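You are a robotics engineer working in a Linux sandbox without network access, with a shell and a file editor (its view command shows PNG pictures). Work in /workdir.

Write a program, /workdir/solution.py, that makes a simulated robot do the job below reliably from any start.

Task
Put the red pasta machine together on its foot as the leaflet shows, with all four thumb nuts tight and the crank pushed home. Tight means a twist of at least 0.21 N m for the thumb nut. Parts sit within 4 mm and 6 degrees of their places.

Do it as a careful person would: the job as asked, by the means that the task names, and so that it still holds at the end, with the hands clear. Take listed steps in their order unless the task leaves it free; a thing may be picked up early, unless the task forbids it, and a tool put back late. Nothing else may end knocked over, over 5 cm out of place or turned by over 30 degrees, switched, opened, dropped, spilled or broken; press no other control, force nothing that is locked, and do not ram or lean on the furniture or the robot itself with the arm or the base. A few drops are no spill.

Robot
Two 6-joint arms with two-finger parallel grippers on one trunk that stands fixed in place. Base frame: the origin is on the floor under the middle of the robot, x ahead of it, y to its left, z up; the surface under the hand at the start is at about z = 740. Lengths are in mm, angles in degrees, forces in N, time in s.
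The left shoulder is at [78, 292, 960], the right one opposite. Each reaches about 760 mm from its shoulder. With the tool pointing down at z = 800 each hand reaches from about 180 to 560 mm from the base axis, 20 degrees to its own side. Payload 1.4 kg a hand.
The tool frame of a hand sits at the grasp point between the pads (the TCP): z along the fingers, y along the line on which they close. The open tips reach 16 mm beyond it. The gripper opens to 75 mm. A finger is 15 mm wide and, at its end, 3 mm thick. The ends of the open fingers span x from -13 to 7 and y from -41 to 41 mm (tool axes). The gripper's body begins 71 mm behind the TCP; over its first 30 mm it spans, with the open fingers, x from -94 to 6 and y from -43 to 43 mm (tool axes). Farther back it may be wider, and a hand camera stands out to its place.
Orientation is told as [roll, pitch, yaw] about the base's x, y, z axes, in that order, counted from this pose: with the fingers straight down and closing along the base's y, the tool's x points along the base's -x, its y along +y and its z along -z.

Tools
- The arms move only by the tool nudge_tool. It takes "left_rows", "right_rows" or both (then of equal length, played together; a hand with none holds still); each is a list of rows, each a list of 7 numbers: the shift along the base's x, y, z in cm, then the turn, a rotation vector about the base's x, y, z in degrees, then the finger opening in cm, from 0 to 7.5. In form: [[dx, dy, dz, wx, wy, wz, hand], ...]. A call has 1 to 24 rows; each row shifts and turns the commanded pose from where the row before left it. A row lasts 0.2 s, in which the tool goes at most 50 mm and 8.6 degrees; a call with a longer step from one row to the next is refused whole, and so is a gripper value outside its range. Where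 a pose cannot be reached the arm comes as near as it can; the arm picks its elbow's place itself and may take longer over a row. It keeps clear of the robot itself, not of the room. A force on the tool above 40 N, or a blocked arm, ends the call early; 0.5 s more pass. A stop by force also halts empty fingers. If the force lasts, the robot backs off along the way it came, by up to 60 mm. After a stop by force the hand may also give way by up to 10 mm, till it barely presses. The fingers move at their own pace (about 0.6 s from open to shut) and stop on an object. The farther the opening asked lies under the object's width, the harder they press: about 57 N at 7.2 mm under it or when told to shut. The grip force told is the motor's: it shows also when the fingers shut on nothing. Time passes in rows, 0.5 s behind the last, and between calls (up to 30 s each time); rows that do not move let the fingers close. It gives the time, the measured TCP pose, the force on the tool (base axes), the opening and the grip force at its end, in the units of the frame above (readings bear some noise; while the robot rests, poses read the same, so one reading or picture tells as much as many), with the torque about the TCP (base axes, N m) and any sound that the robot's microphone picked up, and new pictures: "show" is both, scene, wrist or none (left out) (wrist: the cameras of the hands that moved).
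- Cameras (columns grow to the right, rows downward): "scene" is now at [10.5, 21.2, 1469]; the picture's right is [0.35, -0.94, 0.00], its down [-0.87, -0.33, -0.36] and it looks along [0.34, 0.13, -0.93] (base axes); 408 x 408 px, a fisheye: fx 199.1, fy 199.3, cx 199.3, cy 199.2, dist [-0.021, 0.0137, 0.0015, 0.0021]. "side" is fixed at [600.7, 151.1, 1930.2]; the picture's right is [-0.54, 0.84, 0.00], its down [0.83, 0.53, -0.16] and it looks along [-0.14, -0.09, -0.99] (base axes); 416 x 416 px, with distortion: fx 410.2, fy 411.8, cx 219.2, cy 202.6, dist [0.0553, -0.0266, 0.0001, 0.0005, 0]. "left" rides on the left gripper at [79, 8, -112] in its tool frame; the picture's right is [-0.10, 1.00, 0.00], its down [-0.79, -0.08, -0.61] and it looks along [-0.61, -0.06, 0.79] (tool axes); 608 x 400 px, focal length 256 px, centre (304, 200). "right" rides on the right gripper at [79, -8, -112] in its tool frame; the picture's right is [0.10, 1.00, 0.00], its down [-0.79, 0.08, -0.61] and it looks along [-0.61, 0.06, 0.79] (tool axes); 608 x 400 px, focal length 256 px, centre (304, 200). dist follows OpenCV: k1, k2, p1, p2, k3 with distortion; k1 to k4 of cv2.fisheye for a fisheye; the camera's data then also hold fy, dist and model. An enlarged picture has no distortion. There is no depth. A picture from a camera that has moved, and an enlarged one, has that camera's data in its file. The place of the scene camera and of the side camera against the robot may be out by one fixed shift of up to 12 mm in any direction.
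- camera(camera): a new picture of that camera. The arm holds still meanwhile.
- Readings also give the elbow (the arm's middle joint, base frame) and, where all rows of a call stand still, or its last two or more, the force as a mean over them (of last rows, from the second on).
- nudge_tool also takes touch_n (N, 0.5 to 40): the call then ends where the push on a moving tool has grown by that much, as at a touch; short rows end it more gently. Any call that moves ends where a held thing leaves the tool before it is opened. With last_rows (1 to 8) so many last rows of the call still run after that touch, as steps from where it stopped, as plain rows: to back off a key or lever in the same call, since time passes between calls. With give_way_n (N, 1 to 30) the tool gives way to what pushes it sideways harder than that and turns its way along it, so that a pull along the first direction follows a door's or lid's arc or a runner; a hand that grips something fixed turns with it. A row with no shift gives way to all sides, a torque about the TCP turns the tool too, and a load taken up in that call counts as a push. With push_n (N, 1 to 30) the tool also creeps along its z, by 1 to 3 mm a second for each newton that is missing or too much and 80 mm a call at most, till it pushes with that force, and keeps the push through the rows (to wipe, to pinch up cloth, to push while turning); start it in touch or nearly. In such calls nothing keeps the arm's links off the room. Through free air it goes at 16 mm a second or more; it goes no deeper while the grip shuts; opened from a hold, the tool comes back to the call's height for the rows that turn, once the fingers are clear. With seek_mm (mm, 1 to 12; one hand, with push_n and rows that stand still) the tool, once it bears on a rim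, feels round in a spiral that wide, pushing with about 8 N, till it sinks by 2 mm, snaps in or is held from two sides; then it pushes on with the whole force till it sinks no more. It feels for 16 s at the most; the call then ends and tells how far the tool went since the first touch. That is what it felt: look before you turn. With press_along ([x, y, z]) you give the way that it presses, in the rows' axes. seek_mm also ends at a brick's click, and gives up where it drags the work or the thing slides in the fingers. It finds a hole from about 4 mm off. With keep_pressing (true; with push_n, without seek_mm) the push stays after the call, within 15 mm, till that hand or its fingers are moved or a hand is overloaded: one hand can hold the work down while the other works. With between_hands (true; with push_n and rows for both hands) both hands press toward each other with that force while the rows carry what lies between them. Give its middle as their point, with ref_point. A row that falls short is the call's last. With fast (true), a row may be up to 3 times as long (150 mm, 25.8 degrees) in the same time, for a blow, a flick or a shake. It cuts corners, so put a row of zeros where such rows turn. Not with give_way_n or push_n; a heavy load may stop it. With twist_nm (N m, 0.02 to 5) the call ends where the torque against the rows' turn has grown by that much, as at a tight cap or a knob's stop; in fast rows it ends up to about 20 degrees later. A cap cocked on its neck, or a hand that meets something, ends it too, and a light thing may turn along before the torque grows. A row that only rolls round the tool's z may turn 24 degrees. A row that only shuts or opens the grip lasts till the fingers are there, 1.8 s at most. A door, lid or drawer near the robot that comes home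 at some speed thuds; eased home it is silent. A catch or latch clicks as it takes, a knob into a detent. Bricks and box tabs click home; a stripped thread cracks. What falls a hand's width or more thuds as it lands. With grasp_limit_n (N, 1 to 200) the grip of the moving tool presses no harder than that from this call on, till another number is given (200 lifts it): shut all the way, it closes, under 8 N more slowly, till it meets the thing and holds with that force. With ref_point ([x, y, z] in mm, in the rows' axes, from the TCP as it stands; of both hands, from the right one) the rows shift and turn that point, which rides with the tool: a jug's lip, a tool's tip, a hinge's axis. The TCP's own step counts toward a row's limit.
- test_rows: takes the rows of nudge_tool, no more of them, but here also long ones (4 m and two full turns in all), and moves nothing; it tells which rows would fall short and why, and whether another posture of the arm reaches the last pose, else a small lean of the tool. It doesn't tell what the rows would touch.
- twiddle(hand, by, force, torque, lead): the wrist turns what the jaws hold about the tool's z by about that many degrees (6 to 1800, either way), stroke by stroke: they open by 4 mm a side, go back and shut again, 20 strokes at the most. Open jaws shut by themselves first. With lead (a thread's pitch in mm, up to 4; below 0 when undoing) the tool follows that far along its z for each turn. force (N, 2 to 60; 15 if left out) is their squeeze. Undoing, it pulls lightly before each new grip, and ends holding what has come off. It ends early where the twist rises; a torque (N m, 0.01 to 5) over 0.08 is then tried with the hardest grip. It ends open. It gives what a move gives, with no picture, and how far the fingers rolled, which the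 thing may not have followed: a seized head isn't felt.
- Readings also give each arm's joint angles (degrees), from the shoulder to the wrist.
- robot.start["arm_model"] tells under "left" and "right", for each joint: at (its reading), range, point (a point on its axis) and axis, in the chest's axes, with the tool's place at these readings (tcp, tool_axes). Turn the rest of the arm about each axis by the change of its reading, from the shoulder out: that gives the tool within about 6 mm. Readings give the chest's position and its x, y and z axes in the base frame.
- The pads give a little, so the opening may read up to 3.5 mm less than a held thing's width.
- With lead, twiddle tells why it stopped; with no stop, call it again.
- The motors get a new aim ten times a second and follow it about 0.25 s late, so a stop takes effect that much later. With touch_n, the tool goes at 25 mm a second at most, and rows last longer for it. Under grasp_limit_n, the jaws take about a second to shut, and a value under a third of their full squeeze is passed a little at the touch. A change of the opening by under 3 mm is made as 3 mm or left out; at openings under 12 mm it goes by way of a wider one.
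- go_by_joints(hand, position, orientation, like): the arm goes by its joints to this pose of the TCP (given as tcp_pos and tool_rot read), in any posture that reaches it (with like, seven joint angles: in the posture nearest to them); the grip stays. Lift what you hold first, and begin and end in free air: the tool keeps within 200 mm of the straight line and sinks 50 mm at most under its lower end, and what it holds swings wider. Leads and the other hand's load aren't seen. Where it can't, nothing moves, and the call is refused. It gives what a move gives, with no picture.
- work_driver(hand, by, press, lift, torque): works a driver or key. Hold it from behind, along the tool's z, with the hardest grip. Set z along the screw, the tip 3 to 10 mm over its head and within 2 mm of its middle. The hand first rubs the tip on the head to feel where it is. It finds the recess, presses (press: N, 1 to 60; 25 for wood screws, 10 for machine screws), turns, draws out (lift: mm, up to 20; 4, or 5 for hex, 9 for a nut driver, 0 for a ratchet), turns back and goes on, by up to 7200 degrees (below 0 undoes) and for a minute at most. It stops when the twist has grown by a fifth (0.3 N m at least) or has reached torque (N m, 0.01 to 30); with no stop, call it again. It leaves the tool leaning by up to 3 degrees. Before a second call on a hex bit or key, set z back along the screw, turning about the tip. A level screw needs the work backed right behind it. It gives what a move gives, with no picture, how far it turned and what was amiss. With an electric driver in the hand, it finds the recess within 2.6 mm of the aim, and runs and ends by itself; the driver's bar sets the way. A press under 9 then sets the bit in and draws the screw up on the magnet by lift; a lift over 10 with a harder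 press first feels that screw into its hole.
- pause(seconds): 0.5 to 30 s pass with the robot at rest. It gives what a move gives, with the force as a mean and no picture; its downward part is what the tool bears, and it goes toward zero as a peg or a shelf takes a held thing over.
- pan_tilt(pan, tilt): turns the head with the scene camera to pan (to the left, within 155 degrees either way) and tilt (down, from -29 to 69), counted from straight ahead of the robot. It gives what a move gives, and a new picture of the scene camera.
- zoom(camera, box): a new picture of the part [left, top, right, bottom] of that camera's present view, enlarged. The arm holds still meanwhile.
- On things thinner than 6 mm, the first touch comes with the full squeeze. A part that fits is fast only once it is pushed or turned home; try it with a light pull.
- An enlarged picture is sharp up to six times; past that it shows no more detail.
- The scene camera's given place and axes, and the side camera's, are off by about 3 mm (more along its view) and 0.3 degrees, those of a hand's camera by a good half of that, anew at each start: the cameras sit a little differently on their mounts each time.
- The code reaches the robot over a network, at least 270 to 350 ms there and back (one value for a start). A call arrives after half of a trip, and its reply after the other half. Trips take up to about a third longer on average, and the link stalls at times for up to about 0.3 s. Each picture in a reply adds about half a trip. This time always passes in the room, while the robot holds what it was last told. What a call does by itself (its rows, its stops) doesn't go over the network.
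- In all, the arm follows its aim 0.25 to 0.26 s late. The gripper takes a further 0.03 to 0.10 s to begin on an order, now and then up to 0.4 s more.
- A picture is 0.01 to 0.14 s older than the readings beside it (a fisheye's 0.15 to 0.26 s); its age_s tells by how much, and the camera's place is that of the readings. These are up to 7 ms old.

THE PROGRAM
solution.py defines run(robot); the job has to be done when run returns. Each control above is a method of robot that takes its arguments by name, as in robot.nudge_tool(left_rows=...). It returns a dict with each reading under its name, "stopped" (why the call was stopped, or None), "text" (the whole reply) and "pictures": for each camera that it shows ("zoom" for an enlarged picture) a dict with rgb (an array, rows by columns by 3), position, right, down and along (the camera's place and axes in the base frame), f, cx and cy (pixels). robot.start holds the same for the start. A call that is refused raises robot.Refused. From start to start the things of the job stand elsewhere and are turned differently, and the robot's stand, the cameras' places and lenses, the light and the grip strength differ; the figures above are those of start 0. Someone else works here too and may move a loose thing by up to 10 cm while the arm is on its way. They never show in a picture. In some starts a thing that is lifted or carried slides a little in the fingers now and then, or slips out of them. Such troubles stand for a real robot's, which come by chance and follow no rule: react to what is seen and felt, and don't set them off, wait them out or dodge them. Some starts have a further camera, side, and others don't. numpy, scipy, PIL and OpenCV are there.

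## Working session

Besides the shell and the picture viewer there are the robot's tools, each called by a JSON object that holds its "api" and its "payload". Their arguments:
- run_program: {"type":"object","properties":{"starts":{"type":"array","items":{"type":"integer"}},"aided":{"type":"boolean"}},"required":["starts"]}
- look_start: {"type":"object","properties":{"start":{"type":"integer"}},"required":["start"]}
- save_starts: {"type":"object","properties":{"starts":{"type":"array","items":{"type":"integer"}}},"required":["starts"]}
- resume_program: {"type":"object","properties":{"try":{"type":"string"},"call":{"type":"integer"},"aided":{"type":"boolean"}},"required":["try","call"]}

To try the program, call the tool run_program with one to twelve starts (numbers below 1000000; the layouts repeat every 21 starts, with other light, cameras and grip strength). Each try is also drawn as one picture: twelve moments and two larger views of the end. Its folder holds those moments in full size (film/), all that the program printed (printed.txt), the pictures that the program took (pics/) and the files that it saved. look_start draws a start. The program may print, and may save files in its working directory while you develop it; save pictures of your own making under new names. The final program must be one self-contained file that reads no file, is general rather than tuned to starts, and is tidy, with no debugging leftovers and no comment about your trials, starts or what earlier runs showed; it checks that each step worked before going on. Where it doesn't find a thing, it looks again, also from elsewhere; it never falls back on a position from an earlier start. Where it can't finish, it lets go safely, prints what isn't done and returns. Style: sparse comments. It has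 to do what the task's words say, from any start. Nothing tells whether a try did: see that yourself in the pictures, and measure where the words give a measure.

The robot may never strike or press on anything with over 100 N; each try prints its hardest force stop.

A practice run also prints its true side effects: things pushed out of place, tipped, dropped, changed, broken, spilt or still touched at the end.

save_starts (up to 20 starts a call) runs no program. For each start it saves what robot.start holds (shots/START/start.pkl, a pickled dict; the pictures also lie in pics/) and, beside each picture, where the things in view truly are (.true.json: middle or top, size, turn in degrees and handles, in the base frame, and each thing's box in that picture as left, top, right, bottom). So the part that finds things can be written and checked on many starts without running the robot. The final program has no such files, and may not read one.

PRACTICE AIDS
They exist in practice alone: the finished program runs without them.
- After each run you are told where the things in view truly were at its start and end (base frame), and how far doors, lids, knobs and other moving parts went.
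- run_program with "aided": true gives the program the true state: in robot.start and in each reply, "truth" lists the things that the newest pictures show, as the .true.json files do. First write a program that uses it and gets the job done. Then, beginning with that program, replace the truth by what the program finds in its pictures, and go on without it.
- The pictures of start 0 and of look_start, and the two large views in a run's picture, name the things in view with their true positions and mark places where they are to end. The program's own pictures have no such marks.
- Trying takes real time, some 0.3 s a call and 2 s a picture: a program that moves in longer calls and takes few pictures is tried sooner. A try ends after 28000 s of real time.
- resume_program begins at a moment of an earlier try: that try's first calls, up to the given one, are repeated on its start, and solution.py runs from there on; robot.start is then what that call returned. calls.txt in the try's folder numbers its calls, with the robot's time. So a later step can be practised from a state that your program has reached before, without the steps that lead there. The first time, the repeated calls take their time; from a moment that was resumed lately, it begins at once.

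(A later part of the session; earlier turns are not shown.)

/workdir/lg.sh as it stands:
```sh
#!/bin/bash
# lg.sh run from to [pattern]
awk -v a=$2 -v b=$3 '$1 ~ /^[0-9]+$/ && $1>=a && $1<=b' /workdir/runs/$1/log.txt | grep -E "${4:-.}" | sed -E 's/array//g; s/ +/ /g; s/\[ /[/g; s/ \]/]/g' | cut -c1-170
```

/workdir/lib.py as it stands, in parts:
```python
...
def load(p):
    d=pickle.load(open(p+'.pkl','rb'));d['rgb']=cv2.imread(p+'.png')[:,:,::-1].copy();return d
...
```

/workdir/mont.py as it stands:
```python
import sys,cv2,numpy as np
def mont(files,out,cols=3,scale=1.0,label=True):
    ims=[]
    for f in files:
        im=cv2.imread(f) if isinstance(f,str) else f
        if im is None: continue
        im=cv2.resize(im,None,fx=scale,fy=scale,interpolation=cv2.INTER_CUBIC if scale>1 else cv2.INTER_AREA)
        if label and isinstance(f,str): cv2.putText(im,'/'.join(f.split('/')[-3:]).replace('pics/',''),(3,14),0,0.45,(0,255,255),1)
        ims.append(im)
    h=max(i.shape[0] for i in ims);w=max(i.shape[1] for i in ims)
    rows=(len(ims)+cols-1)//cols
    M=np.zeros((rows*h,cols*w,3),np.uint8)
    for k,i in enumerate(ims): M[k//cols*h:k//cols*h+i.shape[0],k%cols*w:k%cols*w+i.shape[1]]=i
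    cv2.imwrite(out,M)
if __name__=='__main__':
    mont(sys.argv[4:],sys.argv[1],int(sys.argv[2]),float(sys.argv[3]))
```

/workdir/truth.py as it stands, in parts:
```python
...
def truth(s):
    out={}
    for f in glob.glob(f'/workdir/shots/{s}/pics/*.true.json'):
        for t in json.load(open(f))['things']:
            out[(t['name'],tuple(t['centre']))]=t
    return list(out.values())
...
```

```bash
cd /workdir; grep -rhoiE ".{0,60}(sound|thud|click|crack|heard|microphone).{0,60}" runs/*/log.txt runs/*/printed.txt | sort | uniq -c | sort -rn | head -12; ./lg.sh 022_start54 404 428 | cut -c1-150; python - <<'E'
import pickle
f=open('/workdir/runs/022_start54/truth.pk','rb')
while 1:
    try: n,t=pickle.load(f)
    except EOFError: break
    if n>=404:
        for x in t:
            if x['name']=='crank': print(n,{k:v for k,v in x.items() if k not in('box','size')})
E
```

```text
      1 left the tool; the commanded pose is now the measured one ['heard: thud', 'stopped in row 5 (right hand): the held thing left
      1   97   190   TEXT None ['heard: thud']
      1   76   144   TEXT None ['heard: thud']
 404 928 width 18.9 of 19.2
 406 930 load [-0.7 0.08 0.67 -0.26 0.76 -0.56] q 0.77 n 1493
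 406 930 goal [0. 0. 0. -0.76 -100. -0.] lean 28
 407 935 travel right 16 rows; miss [0.02 0.35 -0.19 0.31 0.21 -0.17] [-1.02 -0.39 -2.85] bias [-0.04 -0.43 -0.21 -0.08 0.04 0.08]
 408 935 anchor [-3.17 -0.19 -4.73 -0.11 -0.19 -0.32] q 0.79 n 1655
 408 935 load [-0.06 0.19 -0.17 -0.19 -0.66 0.37] q 0.80 n 820
 410 938 anchor [-0.63 0.51 -0.08 -0.06 -0.45 -0.26] q 0.79 n 2573
 410 938 load [-0.04 0.15 0.37 0.75 0.29 0.07] q 0.77 n 1340
 410 938 aim [2.58 -4.37 1.5 1. 0.25 -0.] miss 4.7
 411 940 pulse [0.55 -0.4 0. 0. 0. 0.] got [0.33 -0.06 -0. -0.02 -0.04 -0.05]
 411 940 aim [1.45 -1.6 2.01 1.04 0.17 0.39] miss 1.9
 412 942 pulse [0. 0. 0. 0. -0.57 0.37] got [-0.12 0.06 -0.08 0.04 -0.5 0.27]
 412 942 aim [1.83 -1.2 3.32 1.56 0.37 0.15] miss 1.6
 413 943 pulse [0.57 -0.67 0. 0.47 1.58 0.36] got [0.48 -0.52 0.03 1.02 1.62 0.18]
 414 943 anchor [-0.45 -0.24 -0.9 -0.13 -0.42 -0.25] q 0.78 n 2633
 414 943 load [-0.14 0.01 0.4 0.53 -0.81 0.11] q 0.77 n 1353
 414 943 aim [-0.73 -0.97 3.75 0.6 0.09 0.21] miss 1.9
 415 945 pulse [0. 0. 0. -0.3 0. 0.86] got [-0.01 0.01 -0.02 -0.01 -0.01 0.44]
 415 945 aim [-0.11 -0.58 4.02 0.67 0.26 -0.18] miss 1.4
 416 947 pulse [0. 0. 0. -0.46 -0.17 0.] got [-0.03 -0.02 -0.01 -0.02 0. -0.05]
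 416 947 aim [0.11 -0.86 4.15 0.67 0.2 -0.17] miss 1.4
 417 949 pulse [0. 0. 0. -0.47 -0.29 0.] got [-0.03 0.04 -0.05 -0.25 -0.01 -0.1]
 418 949 anchor [-0.27 -0.33 -0.37 0.01 -0.18 -0.21] q 0.77 n 2550
 418 949 load [-0.04 0.05 0.05 0.18 -0.48 0.06] q 0.76 n 1346
 418 949 aim [1.12 -0.69 4.07 0.89 -0.66 -0.06] miss 0.9
 419 952 sink 0 at [0.11 -18.88 2.03 0.17 -0.23 0.31] stop 17.4 [-3. 0.4 -0.9]
 420 955 sink 0 at [-0.57 2.12 0.98 0.31 0.16 -0.23] stop -2.5 [-0.7 -0.3 -1.2]
 421 955 anchor [-1.86 2.3 -0.25 -0.14 -0.03 -0.03] q 0.72 n 3754
 421 955 load [-0.09 -0.08 0.17 -0.34 0.54 0.08] q 0.79 n 1073
 421 955 ended at [0.6 -0.39 1.08 0.13 0.56 -0.29] aside 0.0
 421 955 swing down from -100.09218732351285 steps 18
 425 966 CHECKPOINT 14
 425 966 == push right [0.23 0.89 -0.39] [6.96 55.35 100.83 -16.87 30.68 103.16]
 426 967 reset moved [-0.09 0.02 -0.01 -0.01 0. 0.01]
 427 972 travel right 14 rows; miss [0.09 -0.11 -0.42 0.21 0.36 0.16] [2.45 0.63 1.53] bias [-0.07 -0.4 0.05 -0.15 -0.05 -0.03]
 428 972 anchor [-2.93 -0.6 -1.51 -0.41 0.48 0.31] q 0.77 n 3830
404 {'name': 'crank', 'centre': [444.0, -381.0, 750.0], 'yaw': -90.0, 'tilt': 90, 'foot_top_z': [740.0, 760.0]}
405 {'name': 'crank', 'centre': [443.0, -383.0, 795.0], 'yaw': -90.0, 'tilt': 90, 'foot_top_z': [785.0, 805.0]}
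406 {'name': 'crank', 'centre': [443.0, -383.0, 795.0], 'yaw': -90.0, 'tilt': 90, 'foot_top_z': [785.0, 805.0]}
407 {'name': 'crank', 'centre': [547.0, -116.0, 822.0], 'yaw': -89.0, 'tilt': 99, 'foot_top_z': [806.0, 838.0]}
408 {'name': 'crank', 'centre': [547.0, -116.0, 822.0], 'yaw': -89.0, 'tilt': 99, 'foot_top_z': [806.0, 838.0]}
409 {'name': 'crank', 'centre': [546.0, -107.0, 823.0], 'yaw': -90.0, 'tilt': 99, 'foot_top_z': [806.0, 839.0]}
410 {'name': 'crank', 'centre': [546.0, -107.0, 823.0], 'yaw': -90.0, 'tilt': 99, 'foot_top_z': [806.0, 839.0]}
411 {'name': 'crank', 'centre': [546.0, -105.0, 823.0], 'yaw': -90.0, 'tilt': 99, 'foot_top_z': [807.0, 840.0]}
412 {'name': 'crank', 'centre': [545.0, -103.0, 825.0], 'yaw': -90.0, 'tilt': 99, 'foot_top_z': [808.0, 841.0]}
413 {'name': 'crank', 'centre': [543.0, -103.0, 825.0], 'yaw': -90.0, 'tilt': 98, 'foot_top_z': [809.0, 840.0]}
414 {'name': 'crank', 'centre': [543.0, -103.0, 825.0], 'yaw': -90.0, 'tilt': 98, 'foot_top_z': [809.0, 840.0]}
415 {'name': 'crank', 'centre': [543.0, -103.0, 825.0], 'yaw': -90.0, 'tilt': 98, 'foot_top_z': [809.0, 840.0]}
416 {'name': 'crank', 'centre': [543.0, -103.0, 825.0], 'yaw': -90.0, 'tilt': 98, 'foot_top_z': [809.0, 841.0]}
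417 {'name': 'crank', 'centre': [545.0, -103.0, 825.0], 'yaw': -90.0, 'tilt': 98, 'foot_top_z': [809.0, 841.0]}
418 {'name': 'crank', 'centre': [545.0, -103.0, 825.0], 'yaw': -90.0, 'tilt': 98, 'foot_top_z': [809.0, 841.0]}
419 {'name': 'crank', 'centre': [544.0, -101.0, 824.0], 'yaw': -90.0, 'tilt': 99, 'foot_top_z': [807.0, 840.0]}
420 {'name': 'crank', 'centre': [544.0, -82.0, 822.0], 'yaw': -91.0, 'tilt': 98, 'foot_top_z': [806.0, 838.0]}
421 {'name': 'crank', 'centre': [544.0, -82.0, 822.0], 'yaw': -91.0, 'tilt': 98, 'foot_top_z': [806.0, 838.0]}
422 {'name': 'crank', 'centre': [544.0, -82.0, 822.0], 'yaw': -91.0, 'tilt': 98, 'foot_top_z': [806.0, 839.0]}
423 {'name': 'crank', 'centre': [521.0, -84.0, 789.0], 'yaw': -92.0, 'tilt': 14, 'foot_top_z': [749.0, 830.0]}
424 {'name': 'crank', 'centre': [519.0, -84.0, 787.0], 'yaw': -90.0, 'tilt': 7, 'foot_top_z': [745.0, 830.0]}
425 {'name': 'crank', 'centre': [519.0, -84.0, 787.0], 'yaw': -90.0, 'tilt': 7, 'foot_top_z': [745.0, 830.0]}
426 {'name': 'crank', 'centre': [519.0, -84.0, 787.0], 'yaw': -90.0, 'tilt': 7, 'foot_top_z': [745.0, 830.0]}
427 {'name': 'crank', 'centre': [519.0, -84.0, 787.0], 'yaw': -90.0, 'tilt': 7, 'foot_top_z': [745.0, 830.0]}
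428 {'name': 'crank', 'centre': [519.0, -84.0, 787.0], 'yaw': -90.0, 'tilt': 7, 'foot_top_z': [745.0, 830.0]}
429 {'name': 'crank', 'centre': [519.0, -84.0, 787.0], 'yaw': -90.0, 'tilt': 7, 'foot_top_z': [745.0, 830.0]}
430 {'name': 'crank', 'centre': [519.0, -84.0, 787.0], 'yaw': -90.0, 'tilt': 7, 'foot_top_z': [745.0, 830.0]}
431 {'name': 'crank', 'centre': [519.0, -84.0, 787.0], 'yaw': -90.0, 'tilt': 7, 'foot_top_z': [745.0, 830.0]}
432 {'name': 'crank', 'centre': [519.0, -84.0, 787.0], 'yaw': -90.0, 'tilt': 7, 'foot_top_z': [745.0, 830.0]}
433 {'name': 'crank', 'centre': [519.0, -84.0, 787.0], 'yaw': -90.0, 'tilt': 7, 'foot_top_z': [745.0, 830.0]}
434 {'name': 'crank', 'centre': [519.0, -84.0, 787.0], 'yaw': -90.0, 'tilt': 7, 'foot_top_z': [745.0, 830.0]}
435 {'name': 'crank', 'centre': [519.0, -84.0, 787.0], 'yaw': -90.0, 'tilt': 7, 'foot_top_z': [745.0, 830.0]}
436 {'name': 'crank', 'centre': [519.0, -84.0, 787.0], 'yaw': -91.0, 'tilt': 8, 'foot_top_z': [745.0, 830.0]}
437 {'name': 'crank', 'centre': [515.0, -84.0, 787.0], 'yaw': -91.0, 'tilt': 4, 'foot_top_z': [745.0, 829.0]}
438 {'name': 'crank', 'centre': [515.0, -84.0, 787.0], 'yaw': -91.0, 'tilt': 4, 'foot_top_z': [745.0, 829.0]}
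439 {'name': 'crank', 'centre': [515.0, -81.0, 789.0], 'yaw': -90.0, 'tilt': 1, 'foot_top_z': [749.0, 828.0]}
440 {'name': 'crank', 'centre': [515.0, -81.0, 789.0], 'yaw': -90.0, 'tilt': 1, 'foot_top_z': [749.0, 828.0]}
441 {'name': 'crank', 'centre': [515.0, -81.0, 789.0], 'yaw': -90.0, 'tilt': 1, 'foot_top_z': [749.0, 828.0]}
442 {'name': 'crank', 'centre': [515.0, -81.0, 789.0], 'yaw': -90.0, 'tilt': 1, 'foot_top_z': [749.0, 828.0]}
443 {'name': 'crank', 'centre': [515.0, -81.0, 789.0], 'yaw': -90.0, 'tilt': 1, 'foot_top_z': [750.0, 828.0]}
444 {'name': 'crank', 'centre': [515.0, -81.0, 789.0], 'yaw': -90.0, 'tilt': 1, 'foot_top_z': [749.0, 828.0]}
445 {'name': 'crank', 'centre': [516.0, -83.0, 789.0], 'yaw': -90.0, 'tilt': 1, 'foot_top_z': [749.0, 828.0]}
446 {'name': 'crank', 'centre': [516.0, -85.0, 789.0], 'yaw': -90.0, 'tilt': 0, 'foot_top_z': [749.0, 828.0]}
447 {'name': 'crank', 'centre': [516.0, -85.0, 789.0], 'yaw': -90.0, 'tilt': 0, 'foot_top_z': [749.0, 828.0]}
448 {'name': 'crank', 'centre': [515.0, -81.0, 789.0], 'yaw': -90.0, 'tilt': 1, 'foot_top_z': [750.0, 828.0]}
449 {'name': 'crank', 'centre': [515.0, -81.0, 789.0], 'yaw': -90.0, 'tilt': 1, 'foot_top_z': [750.0, 828.0]}
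450 {'name': 'crank', 'centre': [515.0, -81.0, 789.0], 'yaw': -90.0, 'tilt': 1, 'foot_top_z': [750.0, 828.0]}
451 {'name': 'crank', 'centre': [515.0, -81.0, 789.0], 'yaw': -90.0, 'tilt': 1, 'foot_top_z': [750.0, 828.0]}
452 {'name': 'crank', 'centre': [515.0, -81.0, 787.0], 'yaw': -91.0, 'tilt': 3, 'foot_top_z': [746.0, 829.0]}
453 {'name': 'crank', 'centre': [515.0, -81.0, 787.0], 'yaw': -91.0, 'tilt': 3, 'foot_top_z': [746.0, 829.0]}
454 {'name': 'crank', 'centre': [515.0, -81.0, 787.0], 'yaw': -91.0, 'tilt': 3, 'foot_top_z': [746.0, 829.0]}
455 {'name': 'crank', 'centre': [515.0, -81.0, 787.0], 'yaw': -91.0, 'tilt': 3, 'foot_top_z': [746.0, 829.0]}
```

View /workdir/runs/022_start54/film.png

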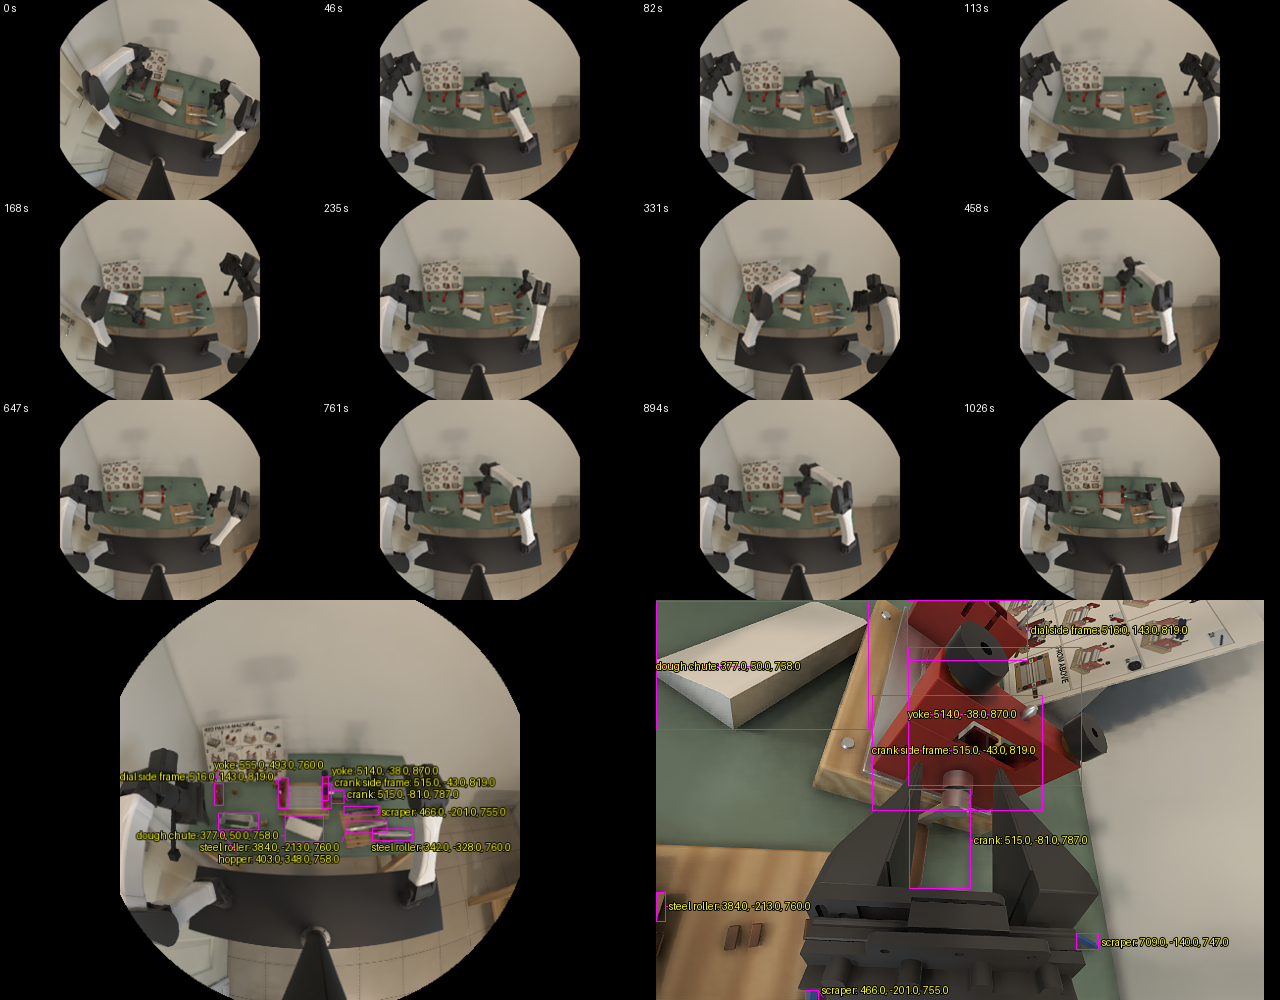

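```bash
cd /workdir; ls; ls v | head -80; ls runs/001_start0 runs/001_start0/pics | head -40
```

```text
b1.py
base0.py
base1.py
bundle.py
dev.py
dev0.py
e.py
e1.py
e2.py
e3.py
e4.py
e7.py
e9.py
ed.py
err.pkl
err1.py
err2.py
err3.py
err3f.py
err4.py
fit0.py
fit1.py
fit2.py
fit3.py
fit4.py
fm.py
footfit.pkl
footfit2.pkl
fr1.py
fr2.py
fr3.py
g1.py
g2.py
kin.py
kin0.py
lg.sh
lib.py
mk.sh
models0.py
mont.py
o1.txt
o2.txt
ov.sh
pics
runs
s1.txt
s2.txt
setup.json
shots
solution.py
src
src_014
src_015
src_017
src_018
src_019
src_020
src_021
src_022
src_old
src_topdrag
st.py
start0
sv
t.py
t_ab.py
t_anchor.py
t_back.py
t_behind.py
t_bias.py
t_cal.py
t_dirs.py
t_drag.py
t_fetch.py
t_fr.py
t_l10.py
t_load.py
t_low.py
t_map.py
t_mv.py
t_peck.py
t_plan.py
t_reach.py
t_slide.py
t_spot.py
t_survey.py
t_time.py
t_top.py
t_tr.py
t_unp.py
t_yoke.py
truth.py
v
x1.py
x2.py
a.png
b.png
brass_bearing.png
c.png
crank.png
crank_side_frame.png
dial_side_frame.png
dough_chute.png
f10.png
foot.png
hopper.png
plan.txt
s_21_20.jpg
s_21_286.jpg
s_21_300.jpg
s_21_329.jpg
s_21_405.jpg
s_21_435.jpg
s_21_510.jpg
s_21_55.jpg
s_21_61.jpg
s_21_97.jpg
s_21_99.jpg
s_28_1117.jpg
s_28_315.jpg
s_28_37.jpg
s_28_459.jpg
s_28_48.jpg
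s_28_73.jpg
s_30_168.jpg
s_30_237.jpg
s_30_284.jpg
s_37_27.jpg
s_37_66.jpg
s_37_79.jpg
s_41_140.jpg
s_41_50.jpg
s_41_64.jpg
scraper.png
steel_roller.png
thumb_nut.png
yoke.pngls: cannot access 'runs/001_start0': No such file or directory
ls: cannot access 'runs/001_start0/pics': No such file or directory
```

```bash
cd /workdir; ls runs | head -30; ls runs/*001* | head; for d in $(ls -d runs/00[1-4]*); do echo $d $(ls $d/pics | wc -l); done; ls runs/$(ls runs | head -1)/pics | head -30
```

```text
003_start20
004_start0
004_start1
004_start2
004_start3
004_start4
004_start5
005_start19
005_start20
006_start12
006_start18
006_start3
006_start6
007_start19
007_start3
007_start6
008_start19
008_start3
008_start6
009_start1
009_start19
009_start3
009_start4
010_start0
010_start10
010_start11
010_start12
010_start13
010_start14
010_start2
runs/003_start20 26
runs/004_start0 18
runs/004_start1 18
runs/004_start2 18
runs/004_start3 18
runs/004_start4 18
runs/004_start5 18
000_left.json
000_left.png
000_right.json
000_right.png
000_scene.json
000_scene.png
000_side.json
000_side.png
001_zoom.json
001_zoom.png
002_zoom.json
002_zoom.png
003_zoom.json
003_zoom.png
004_zoom.json
004_zoom.png
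005_scene.json
005_scene.png
006_zoom.json
006_zoom.png
007_zoom.json
007_zoom.png
008_zoom.json
008_zoom.png
009_zoom.json
009_zoom.pngls: cannot access 'runs/*001*': No such file or directory
```

```bash
cd /workdir; python mont.py v/a.png 6 0.33 runs/003_start20/pics/0*_zoom.png; python -c "
import cv2;print(cv2.imread('runs/003_start20/pics/001_zoom.png').shape)"; ls runs/003_start20/pics/*zoom.png | wc -l
```

```text
(416, 416, 3)
8
```

View /workdir/v/a.png

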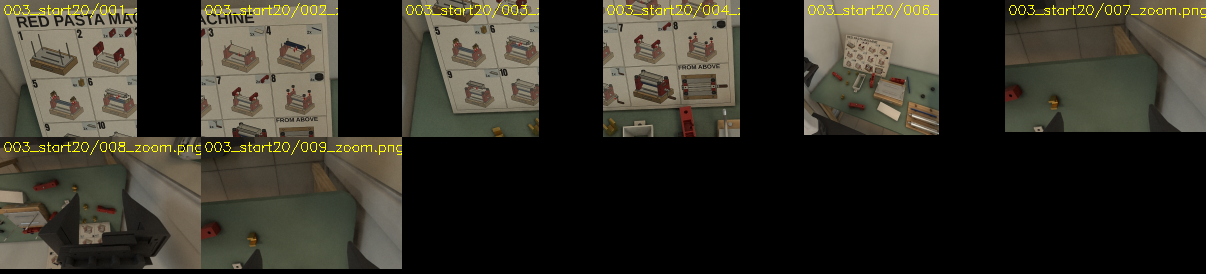

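```bash
cd /workdir; python mont.py v/a.png 2 1.6 runs/003_start20/pics/00[34]_zoom.png; python mont.py v/b.png 8 0.27 runs/005_start20/pics/*zoom.png runs/005_start19/pics/*zoom.png; ls runs/005_start20/pics/*zoom.png | wc -l
```

```text
43
```

View /workdir/v/a.png

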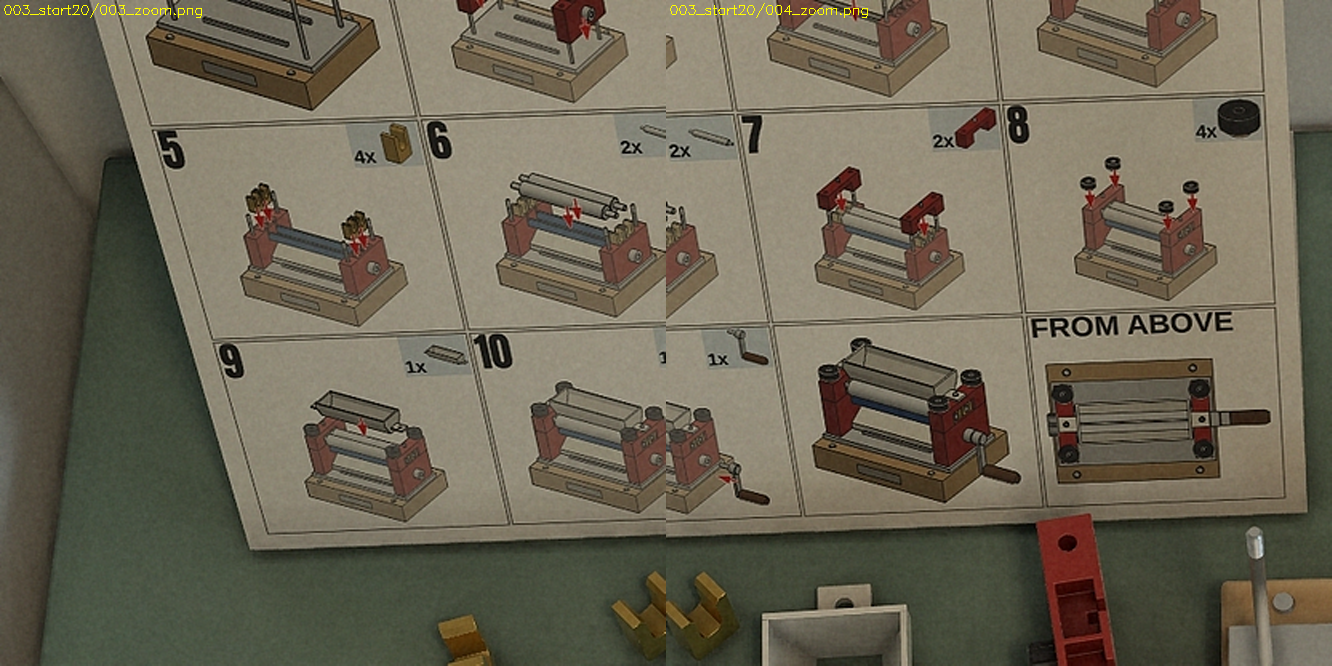

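View /workdir/v/b.png

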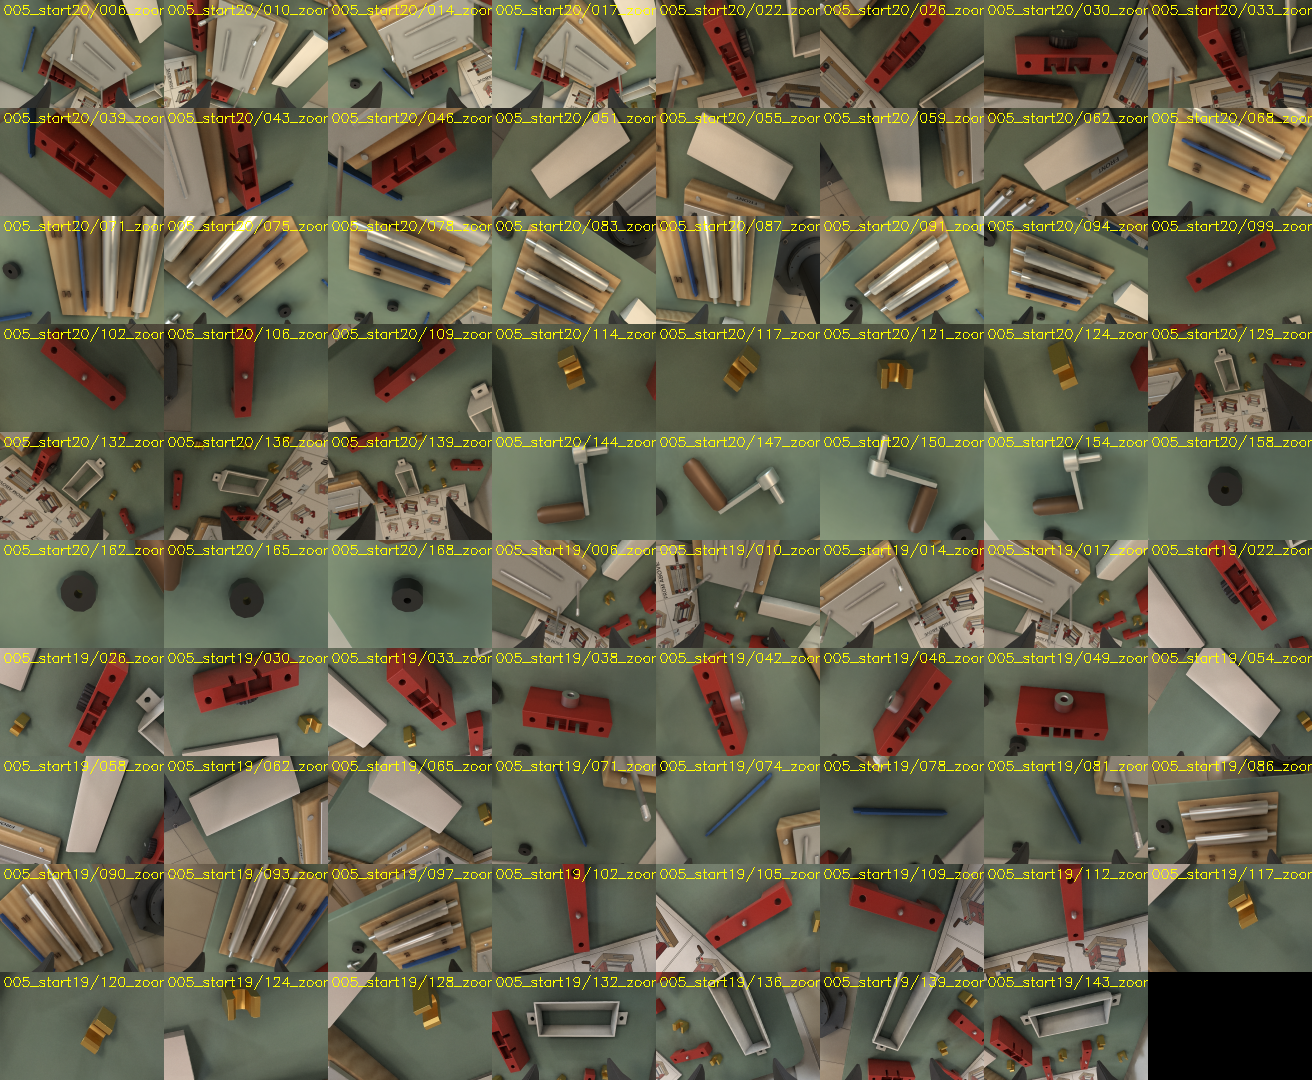

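```bash
cd /workdir; ls runs/022_start54/pics | tail -30 | tr '\n' ' '; ls runs/022_start54/n | tail -12 | tr '\n' ' '; grep -n "def pushing_grip" -A22 src/g_plan.py; python mont.py v/a.png 3 1 runs/022_start54/n/04{34,35,36,50,51,55}*.jpg 2>&1 | tail -1
```

```text
450_zoom.json 450_zoom.png 456_zoom.json 456_zoom.png 458_zoom.json 458_zoom.png 460_zoom.json 460_zoom.png 465_zoom.json 465_zoom.png 469_zoom.json 469_zoom.png 472_zoom.json 472_zoom.png 479_zoom.json 479_zoom.png 480_zoom.json 480_zoom.png 482_zoom.json 482_zoom.png 486_zoom.json 486_zoom.png 502_zoom.json 502_zoom.png 503_zoom.json 503_zoom.png 506_zoom.json 506_zoom.png 507_zoom.json 507_zoom.png 0451_crank.jpg 0451_crank.pk 0451_glance.jpg 0451_glance.pk 0451_headcrank.jpg 0454_anchor.jpg 0454_anchor.pk 0455_crank.jpg 0455_crank.pk 0455_glance.jpg 0455_glance.pk 0455_headcrank.jpg 398:    def pushing_grip(self, crank, seat):
399-        """The arm and the grip on the crank's hub with which it is best pushed in."""
400-        grasps, push, best = self.grasps('crank'), np.r_[seat[:3, 1], 0, 0, 0], (np.inf, None, None)
401-        among = np.flatnonzero(norm(carried(grasps.tools, PINCH[None])[:, 0, ::2], axis=1) < 4)
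402-        for arm in self.arms:
403-            costs = self.picks(arm, crank, seat, grasps, among)[0] / 3 + crank.shunned(arm, grasps.tools[among])
404-            for i in np.flatnonzero(np.isfinite(costs)):
405-                q = arm.joints(seat @ grasps.tools[among[i]])
406-                cost = costs[i] + 100 * np.abs(torques(arm.side, q, seat[:3, 3], push)[3:]).max() + (16 - slack(q)).clip(0)
407-                best = min(best, (cost, arm, grasps.tools[among[i]]), key=lambda b: b[0])
408-        if best[1] is None:
409-            raise Trouble('the crank cannot be pushed')
410-        return best[1:]
411-
412-    def plan(self, thing, goals, aside=False):
413-        """The next move for a part: to its goal or, where that is out of reach or awkward, to a better place."""
414-        grasps = self.grasps(thing.kind)
415-        options = self.pickable(thing, grasps, thing.place)
416-        direct = None if aside else self.best_move(thing, grasps, options, goals)
417-        if direct and direct.cost < 13 + 6 * (thing.moves + (thing.kind == 'crank')):
418-            return direct
419-        moves, tiers = [direct], [(grasps, options)]
420-        if min((costs[0] for _, costs, _ in options.values()), default=np.inf) > 14 and thing.kind not in ROUND:
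[ WARN:0@0.010] global loadsave.cpp:275 findDecoder imread_('runs/022_start54/n/0436*.jpg'): can't open/read file: check file path/integrity
```

```bash
cd /workdir; P=runs/022_start54/pics; python mont.py v/a.png 3 1 $P/479_zoom.png $P/480_zoom.png $P/486_zoom.png $P/502_zoom.png $P/503_zoom.png $P/506_zoom.png
```

```text
(no output)
```

View /workdir/v/a.png

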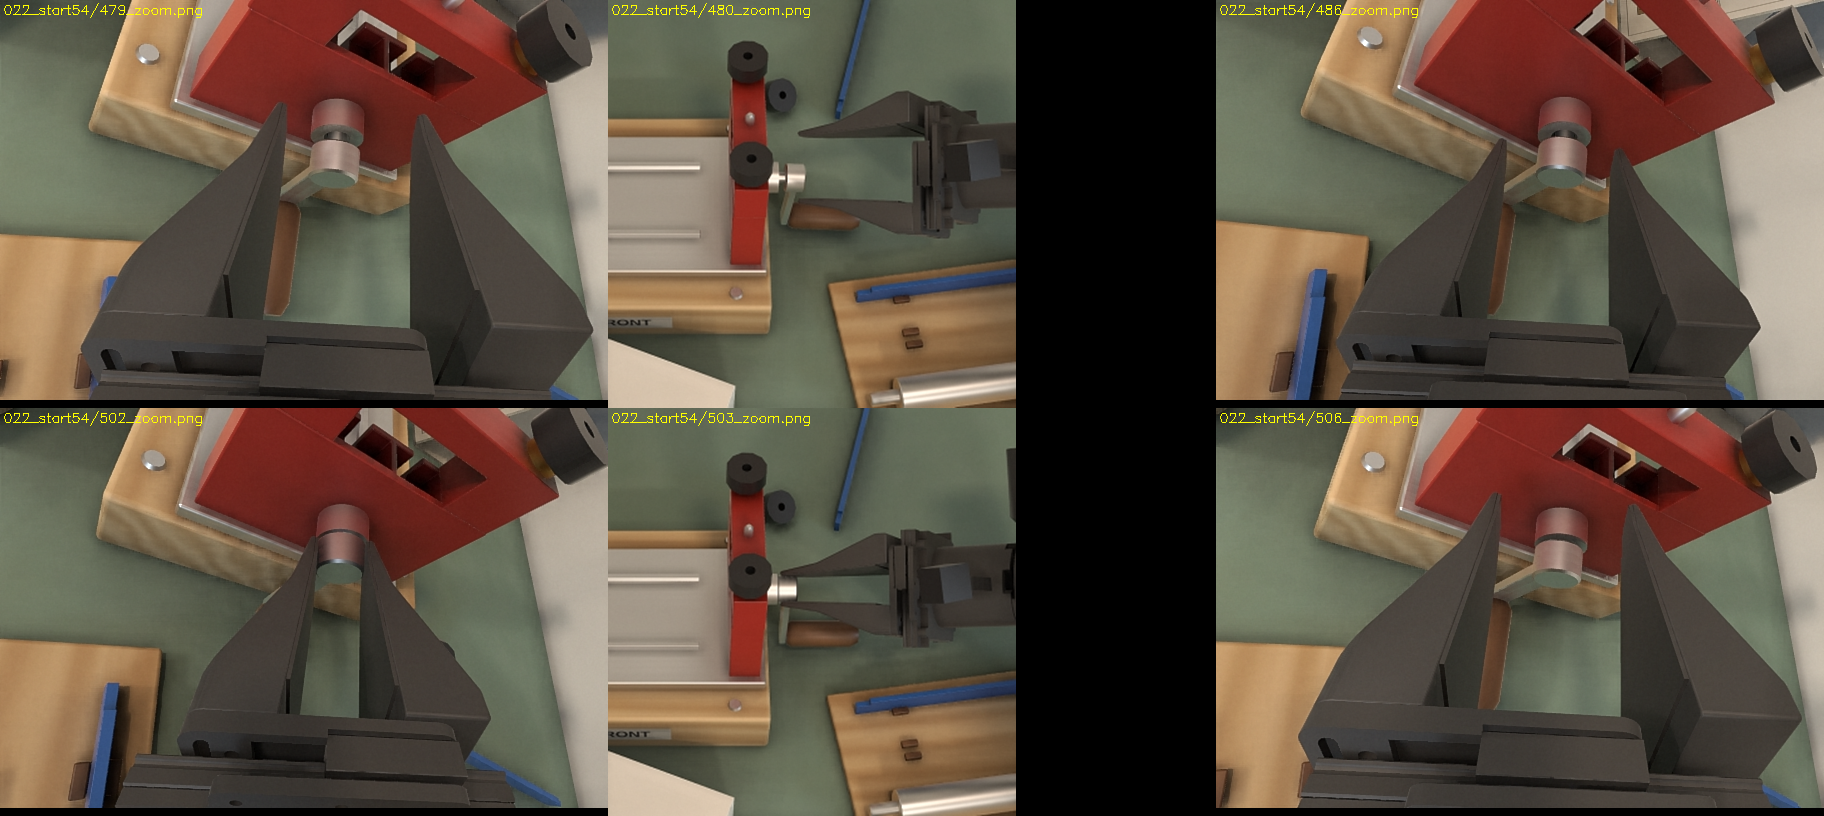

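```bash
cd /workdir; ./lg.sh 022_start49 53 106 | grep -v pulse | cut -c1-200; ls runs/022_start49/n | grep -E "^00[789].*jpg|^010.*jpg" | tr '\n' ' '
```

```text
 53 109 CHECKPOINT 19
 53 109 == drag nut right [747.57 -43.78 748.5] [-49.5 -49.5 0.] cost 43.9
 55 118 travel right 28 rows; miss [-0.29 0.48 0.06 0.69 -0.1 0.12] [-1.63 -3.99 -8.85] bias [-0.03 -0.45 -0.25 -0.1 0.02 -0.08]
 56 118 spot [(([0.04, 2.63, 6.12, -0.19, -0.92, 16.58]), 'agree 0.64 q 0.86 shown 1.00')]
 56 118 touch 32.9 [745.21 -41.66 749.13] [-0.21 -0.13 -0.97] 0 [-49.5 -49.5 0.]
 58 121 spot [(([-0.57, -1.55, -1.72, 0.06, 0.02, 0.07]), 'agree 0.54 q 0.86 shown 1.00')]
 58 121 touch 24.2 [744.64 -43.22 747.41] [-0.21 -0.13 -0.97] 0 [-21.21 -21.21 0.]
 59 123 above [0.65 0.85 -0.85 0.33 -0.81 0.03] lean 64 [16.76 91.13 31.89 -10.8 83.75 86.39]
 60 126 dragged [-18.65 -22.14 2.58 0.55 -0.28 -0.55] of [-21.21 -21.21 0.] [1.6 1.5 -1.]
 62 129 others [(396, 53, np.True_, ([0.01, -0.01, 1.])), (362, 39, np.True_, ([0.01, -0. , 1.])), (195, -6, np.False_, ([0.03, 1. , 0.02])), (214, -5, np.False_, ([-0.02
 62 129 spot [(([3.79, 3.93, 2.39, 0. , -0.37, 1.34]), 'agree 0.67 q 0.89 shown 1.00')]
 62 129 CHECKPOINT 19
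 62 129 == drag nut right [729.09 -61.47 748.56] [-35.36 -35.36 0.] cost 21.0
 62 129 cpu 1.5
 63 132 reset moved [0.03 -0.01 -0.01 0. 0.02 0.01]
 64 134 travel right 4 rows; miss [0.06 0.1 -0.66 0.13 -0.21 -0.02] [1.28 1.89 3.45] bias [-0.04 -0.39 -0.35 0.26 0.08 -0.08]
 65 134 spot [(([1.05, -0.15, 0.02, -0.63, 0. , -2.05]), 'agree 0.63 q 0.81 shown 1.00')]
 65 134 touch 13.7 [729.95 -61.21 748.45] [-0.31 -0.31 -0.9] 0 [-35.36 -35.36 0.]
 67 137 spot [(([-0.64, -0.24, 0.56, 0.52, 0.22, 1.35]), 'agree 0.54 q 0.79 shown 1.00')]
 67 137 touch 13.6 [729.34 -61.53 749.01] [-0.31 -0.31 -0.9] 0 [-35.36 -35.36 0.]
 68 140 above [-0.42 -0.22 0.74 -0.1 0.17 -0.03] lean 55 [18.09 81.83 40.58 -0.02 93.61 80.3]
 69 144 dragged [-31.5 -33.16 4. 0.54 -0.77 -0.15] of [-35.36 -35.36 0.] [2.4 1.3 -0.4]
 71 146 others [(406, 45, np.True_, ([0.01, -0.01, 1.])), (394, 39, np.True_, ([0.02, 0. , 1.])), (216, -2, np.True_, ([0. , 1. , 0.03])), (192, -3, np.True_, ([-0.01, 1.
 71 146 spot [(([9.69, 5.09, -0.27, -0.41, -0.63, 3.07]), 'agree 0.71 q 0.83 shown 1.00')]
 71 146 CHECKPOINT 19
 71 146 == dial frame left from [411.39 161.66 770.85] to [518.05 85.5 788.] cost 4.7 final 1 rough 0 gap 9 lean 18 18 slant [0. 0. 0.] pinch [-30. 0. 47.] [0. 1. 0.]
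 72 153 travel right 21 rows; miss [-0.11 -0.1 0.14 -0.65 0.04 0.19] [2.12 -0.65 0.1] bias [-0.01 -0.24 -0.63 0.32 0.07 -0.12]
 73 157 travel left 13 rows; miss [-0.12 0.16 -0.27 0.26 0.29 -0.17] [0.8 1.62 0.1] bias [0.1 -0.06 -0.05 -0.26 0.01 -0.1]
 74 157 fingers [-2.02 -0.41 3.44 -0.13 -0.7 0.05] q 0.72 n 1207
 75 157 anchor [155.86 21.51 144.9 -2.93 -31.84 -1.08] q 0.53 n 407
 76 163 travel left 14 rows; miss [0.23 0.35 -0.1 0.07 -0.25 0.05] [-1.01 -2.3 -2.12] bias [0.04 -0.15 -0.03 -0.27 0.07 -0.11]
 77 163 anchor [23.75 -33.51 -2.75 -4.49 -3.37 -9.78] q 0.27 n 2434
 78 169 travel left 19 rows; miss [0.08 -0.06 0.44 -0.69 0.31 -0.31] [0.81 0.06 -1.39] bias [0.02 -0.13 -0.14 -0.1 -0.01 -0.03]
 79 169 anchor [-22.82 -41.38 12.42 -1.14 1.1 -3.48] q 0.25 n 1797
 80 173 travel left 9 rows; miss [0.23 0.43 0.12 -0.29 0.09 0.15] [-0.92 -0.96 -2.75] bias [-0.04 -0.24 -0.17 -0.03 -0.03 -0.07]
 81 173 spot [(([85.57, 21.83, 2.68, 3.28, -0.9 , 4.95]), 'agree -0.65 q 0.65 shown 0.22')]
 81 173 frames [(-465, 22, -9), (-646, 21, 171), (-493, 32, -9), (-389, 18, 171)]
 83 178 spot [(([22.88, 4.49, -0.94, 0.15, 0.58, -2.73]), 'agree -0.82 q 0.43 shown 0.30')]
 83 178 at 14 miss in tool [1.16 0.83 -1.23 0.2 0.31 0.26]
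 85 182 at 0 miss in tool [-0.7 0.04 0.72 0.13 -0.23 0.03]
 86 183 width 0.0 of 22
 88 186 TROUBLE missed the dial frame
 88 186 CHECKPOINT 19
 88 186 == dial frame left from [497.99 176.75 771.29] to [518.05 85.5 788.] cost 4.5 final 1 rough 0 gap 9 lean 18 18 slant [0. 0. 0.] pinch [-16. 0. 54.] [0. 1. 0.]
 89 188 travel left 3 rows; miss [0.02 0.11 -0.11 0.1 0.01 0.03] [-0.01 -0.15 -0.34] bias [0. -0.16 -0.4 -0. 0.06 -0.02]
 90 188 others [(-458, -34, np.False_, ([-0.09, 0.03, 1.]))]
 90 188 spot [(([59.59, 1.23, 1.45, -0.29, 5.55, 8.31]), 'agree -0.79 q 0.48 shown 0.25')]
 90 188 cpu 1.8
 91 188 anchor [32.72 8.21 26.26 -0.8 -0.43 -4.41] q 0.25 n 2583
 91 188 TROUBLE the dial frame is gone
 91 188 CHECKPOINT 19
 92 195 travel left 12 rows; miss [0.29 -0.06 -0.73 0.13 0.2 0.1] [0.57 -1.14 5.06] bias [-0.07 -0.15 -0.21 -0.04 0.01 -0.05]
 93 199 travel right 10 rows; miss [0.01 0.02 -0.26 0.63 -0.09 -0.21] [-1.04 0.27 -0.52] bias [-0.01 -0.24 -0.57 0.16 0.07 -0.07]
 102 200 forgot scraper [361.98 -504.88 747.5] -0.7769322627350732 0.4539314118239738
 102 200 frames [(3753, 207, -14), (2602, 124, 166), (3761, 202, -14), (3052, 125, 166)]
 102 200 found [('dial frame', ([411.39, 161.67, 770.86]), ([0. , 0.01, 1.])), ('scraper', ([369.37, -499.78, 747.47]), ([0., 0., 1.]))] missing []
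 102 200 == dial frame left from [411.39 161.67 770.86] to [518.05 85.5 788.] cost 4.5 final 1 rough 0 gap 9 lean 18 18 slant [0. 0. 0.] pinch [-16. 0. 54.] [0. 1. 0.]
 102 200 cpu 3.3
 103 208 reset moved [-0.04 -0.02 0.05 -0.01 -0.03 0.01]
 104 212 travel left 11 rows; miss [-0.24 -0.54 0.43 0.01 -0.42 -0.02] [-1.52 0.9 1.19] bias [-0.01 -0.01 -0.32 -0.04 0.11 -0.04]
 105 212 others [(-562, -11, np.False_, ([-0. , 0.01, 1.]))]
 105 212 spot [(([76.88, 22.79, 2.55, 0.41, 0.16, 6.]), 'agree -0.77 q 0.50 shown 0.37')]
 105 212 cpu 1.8
 106 212 anchor [31. -0.75 12.81 -1.34 1.18 0.05] q 0.28 n 1428
 106 212 TROUBLE the dial frame is gone
 106 212 CHECKPOINT 19
0071_spot.jpg 0074_fingers.jpg 0075_anchor.jpg 0077_anchor.jpg 0079_anchor.jpg 0081_spot.jpg 0083_spot.jpg 0090_spot.jpg 0091_anchor.jpg 0102_review.jpg 0105_spot.jpg 0106_anchor.jpg 
```

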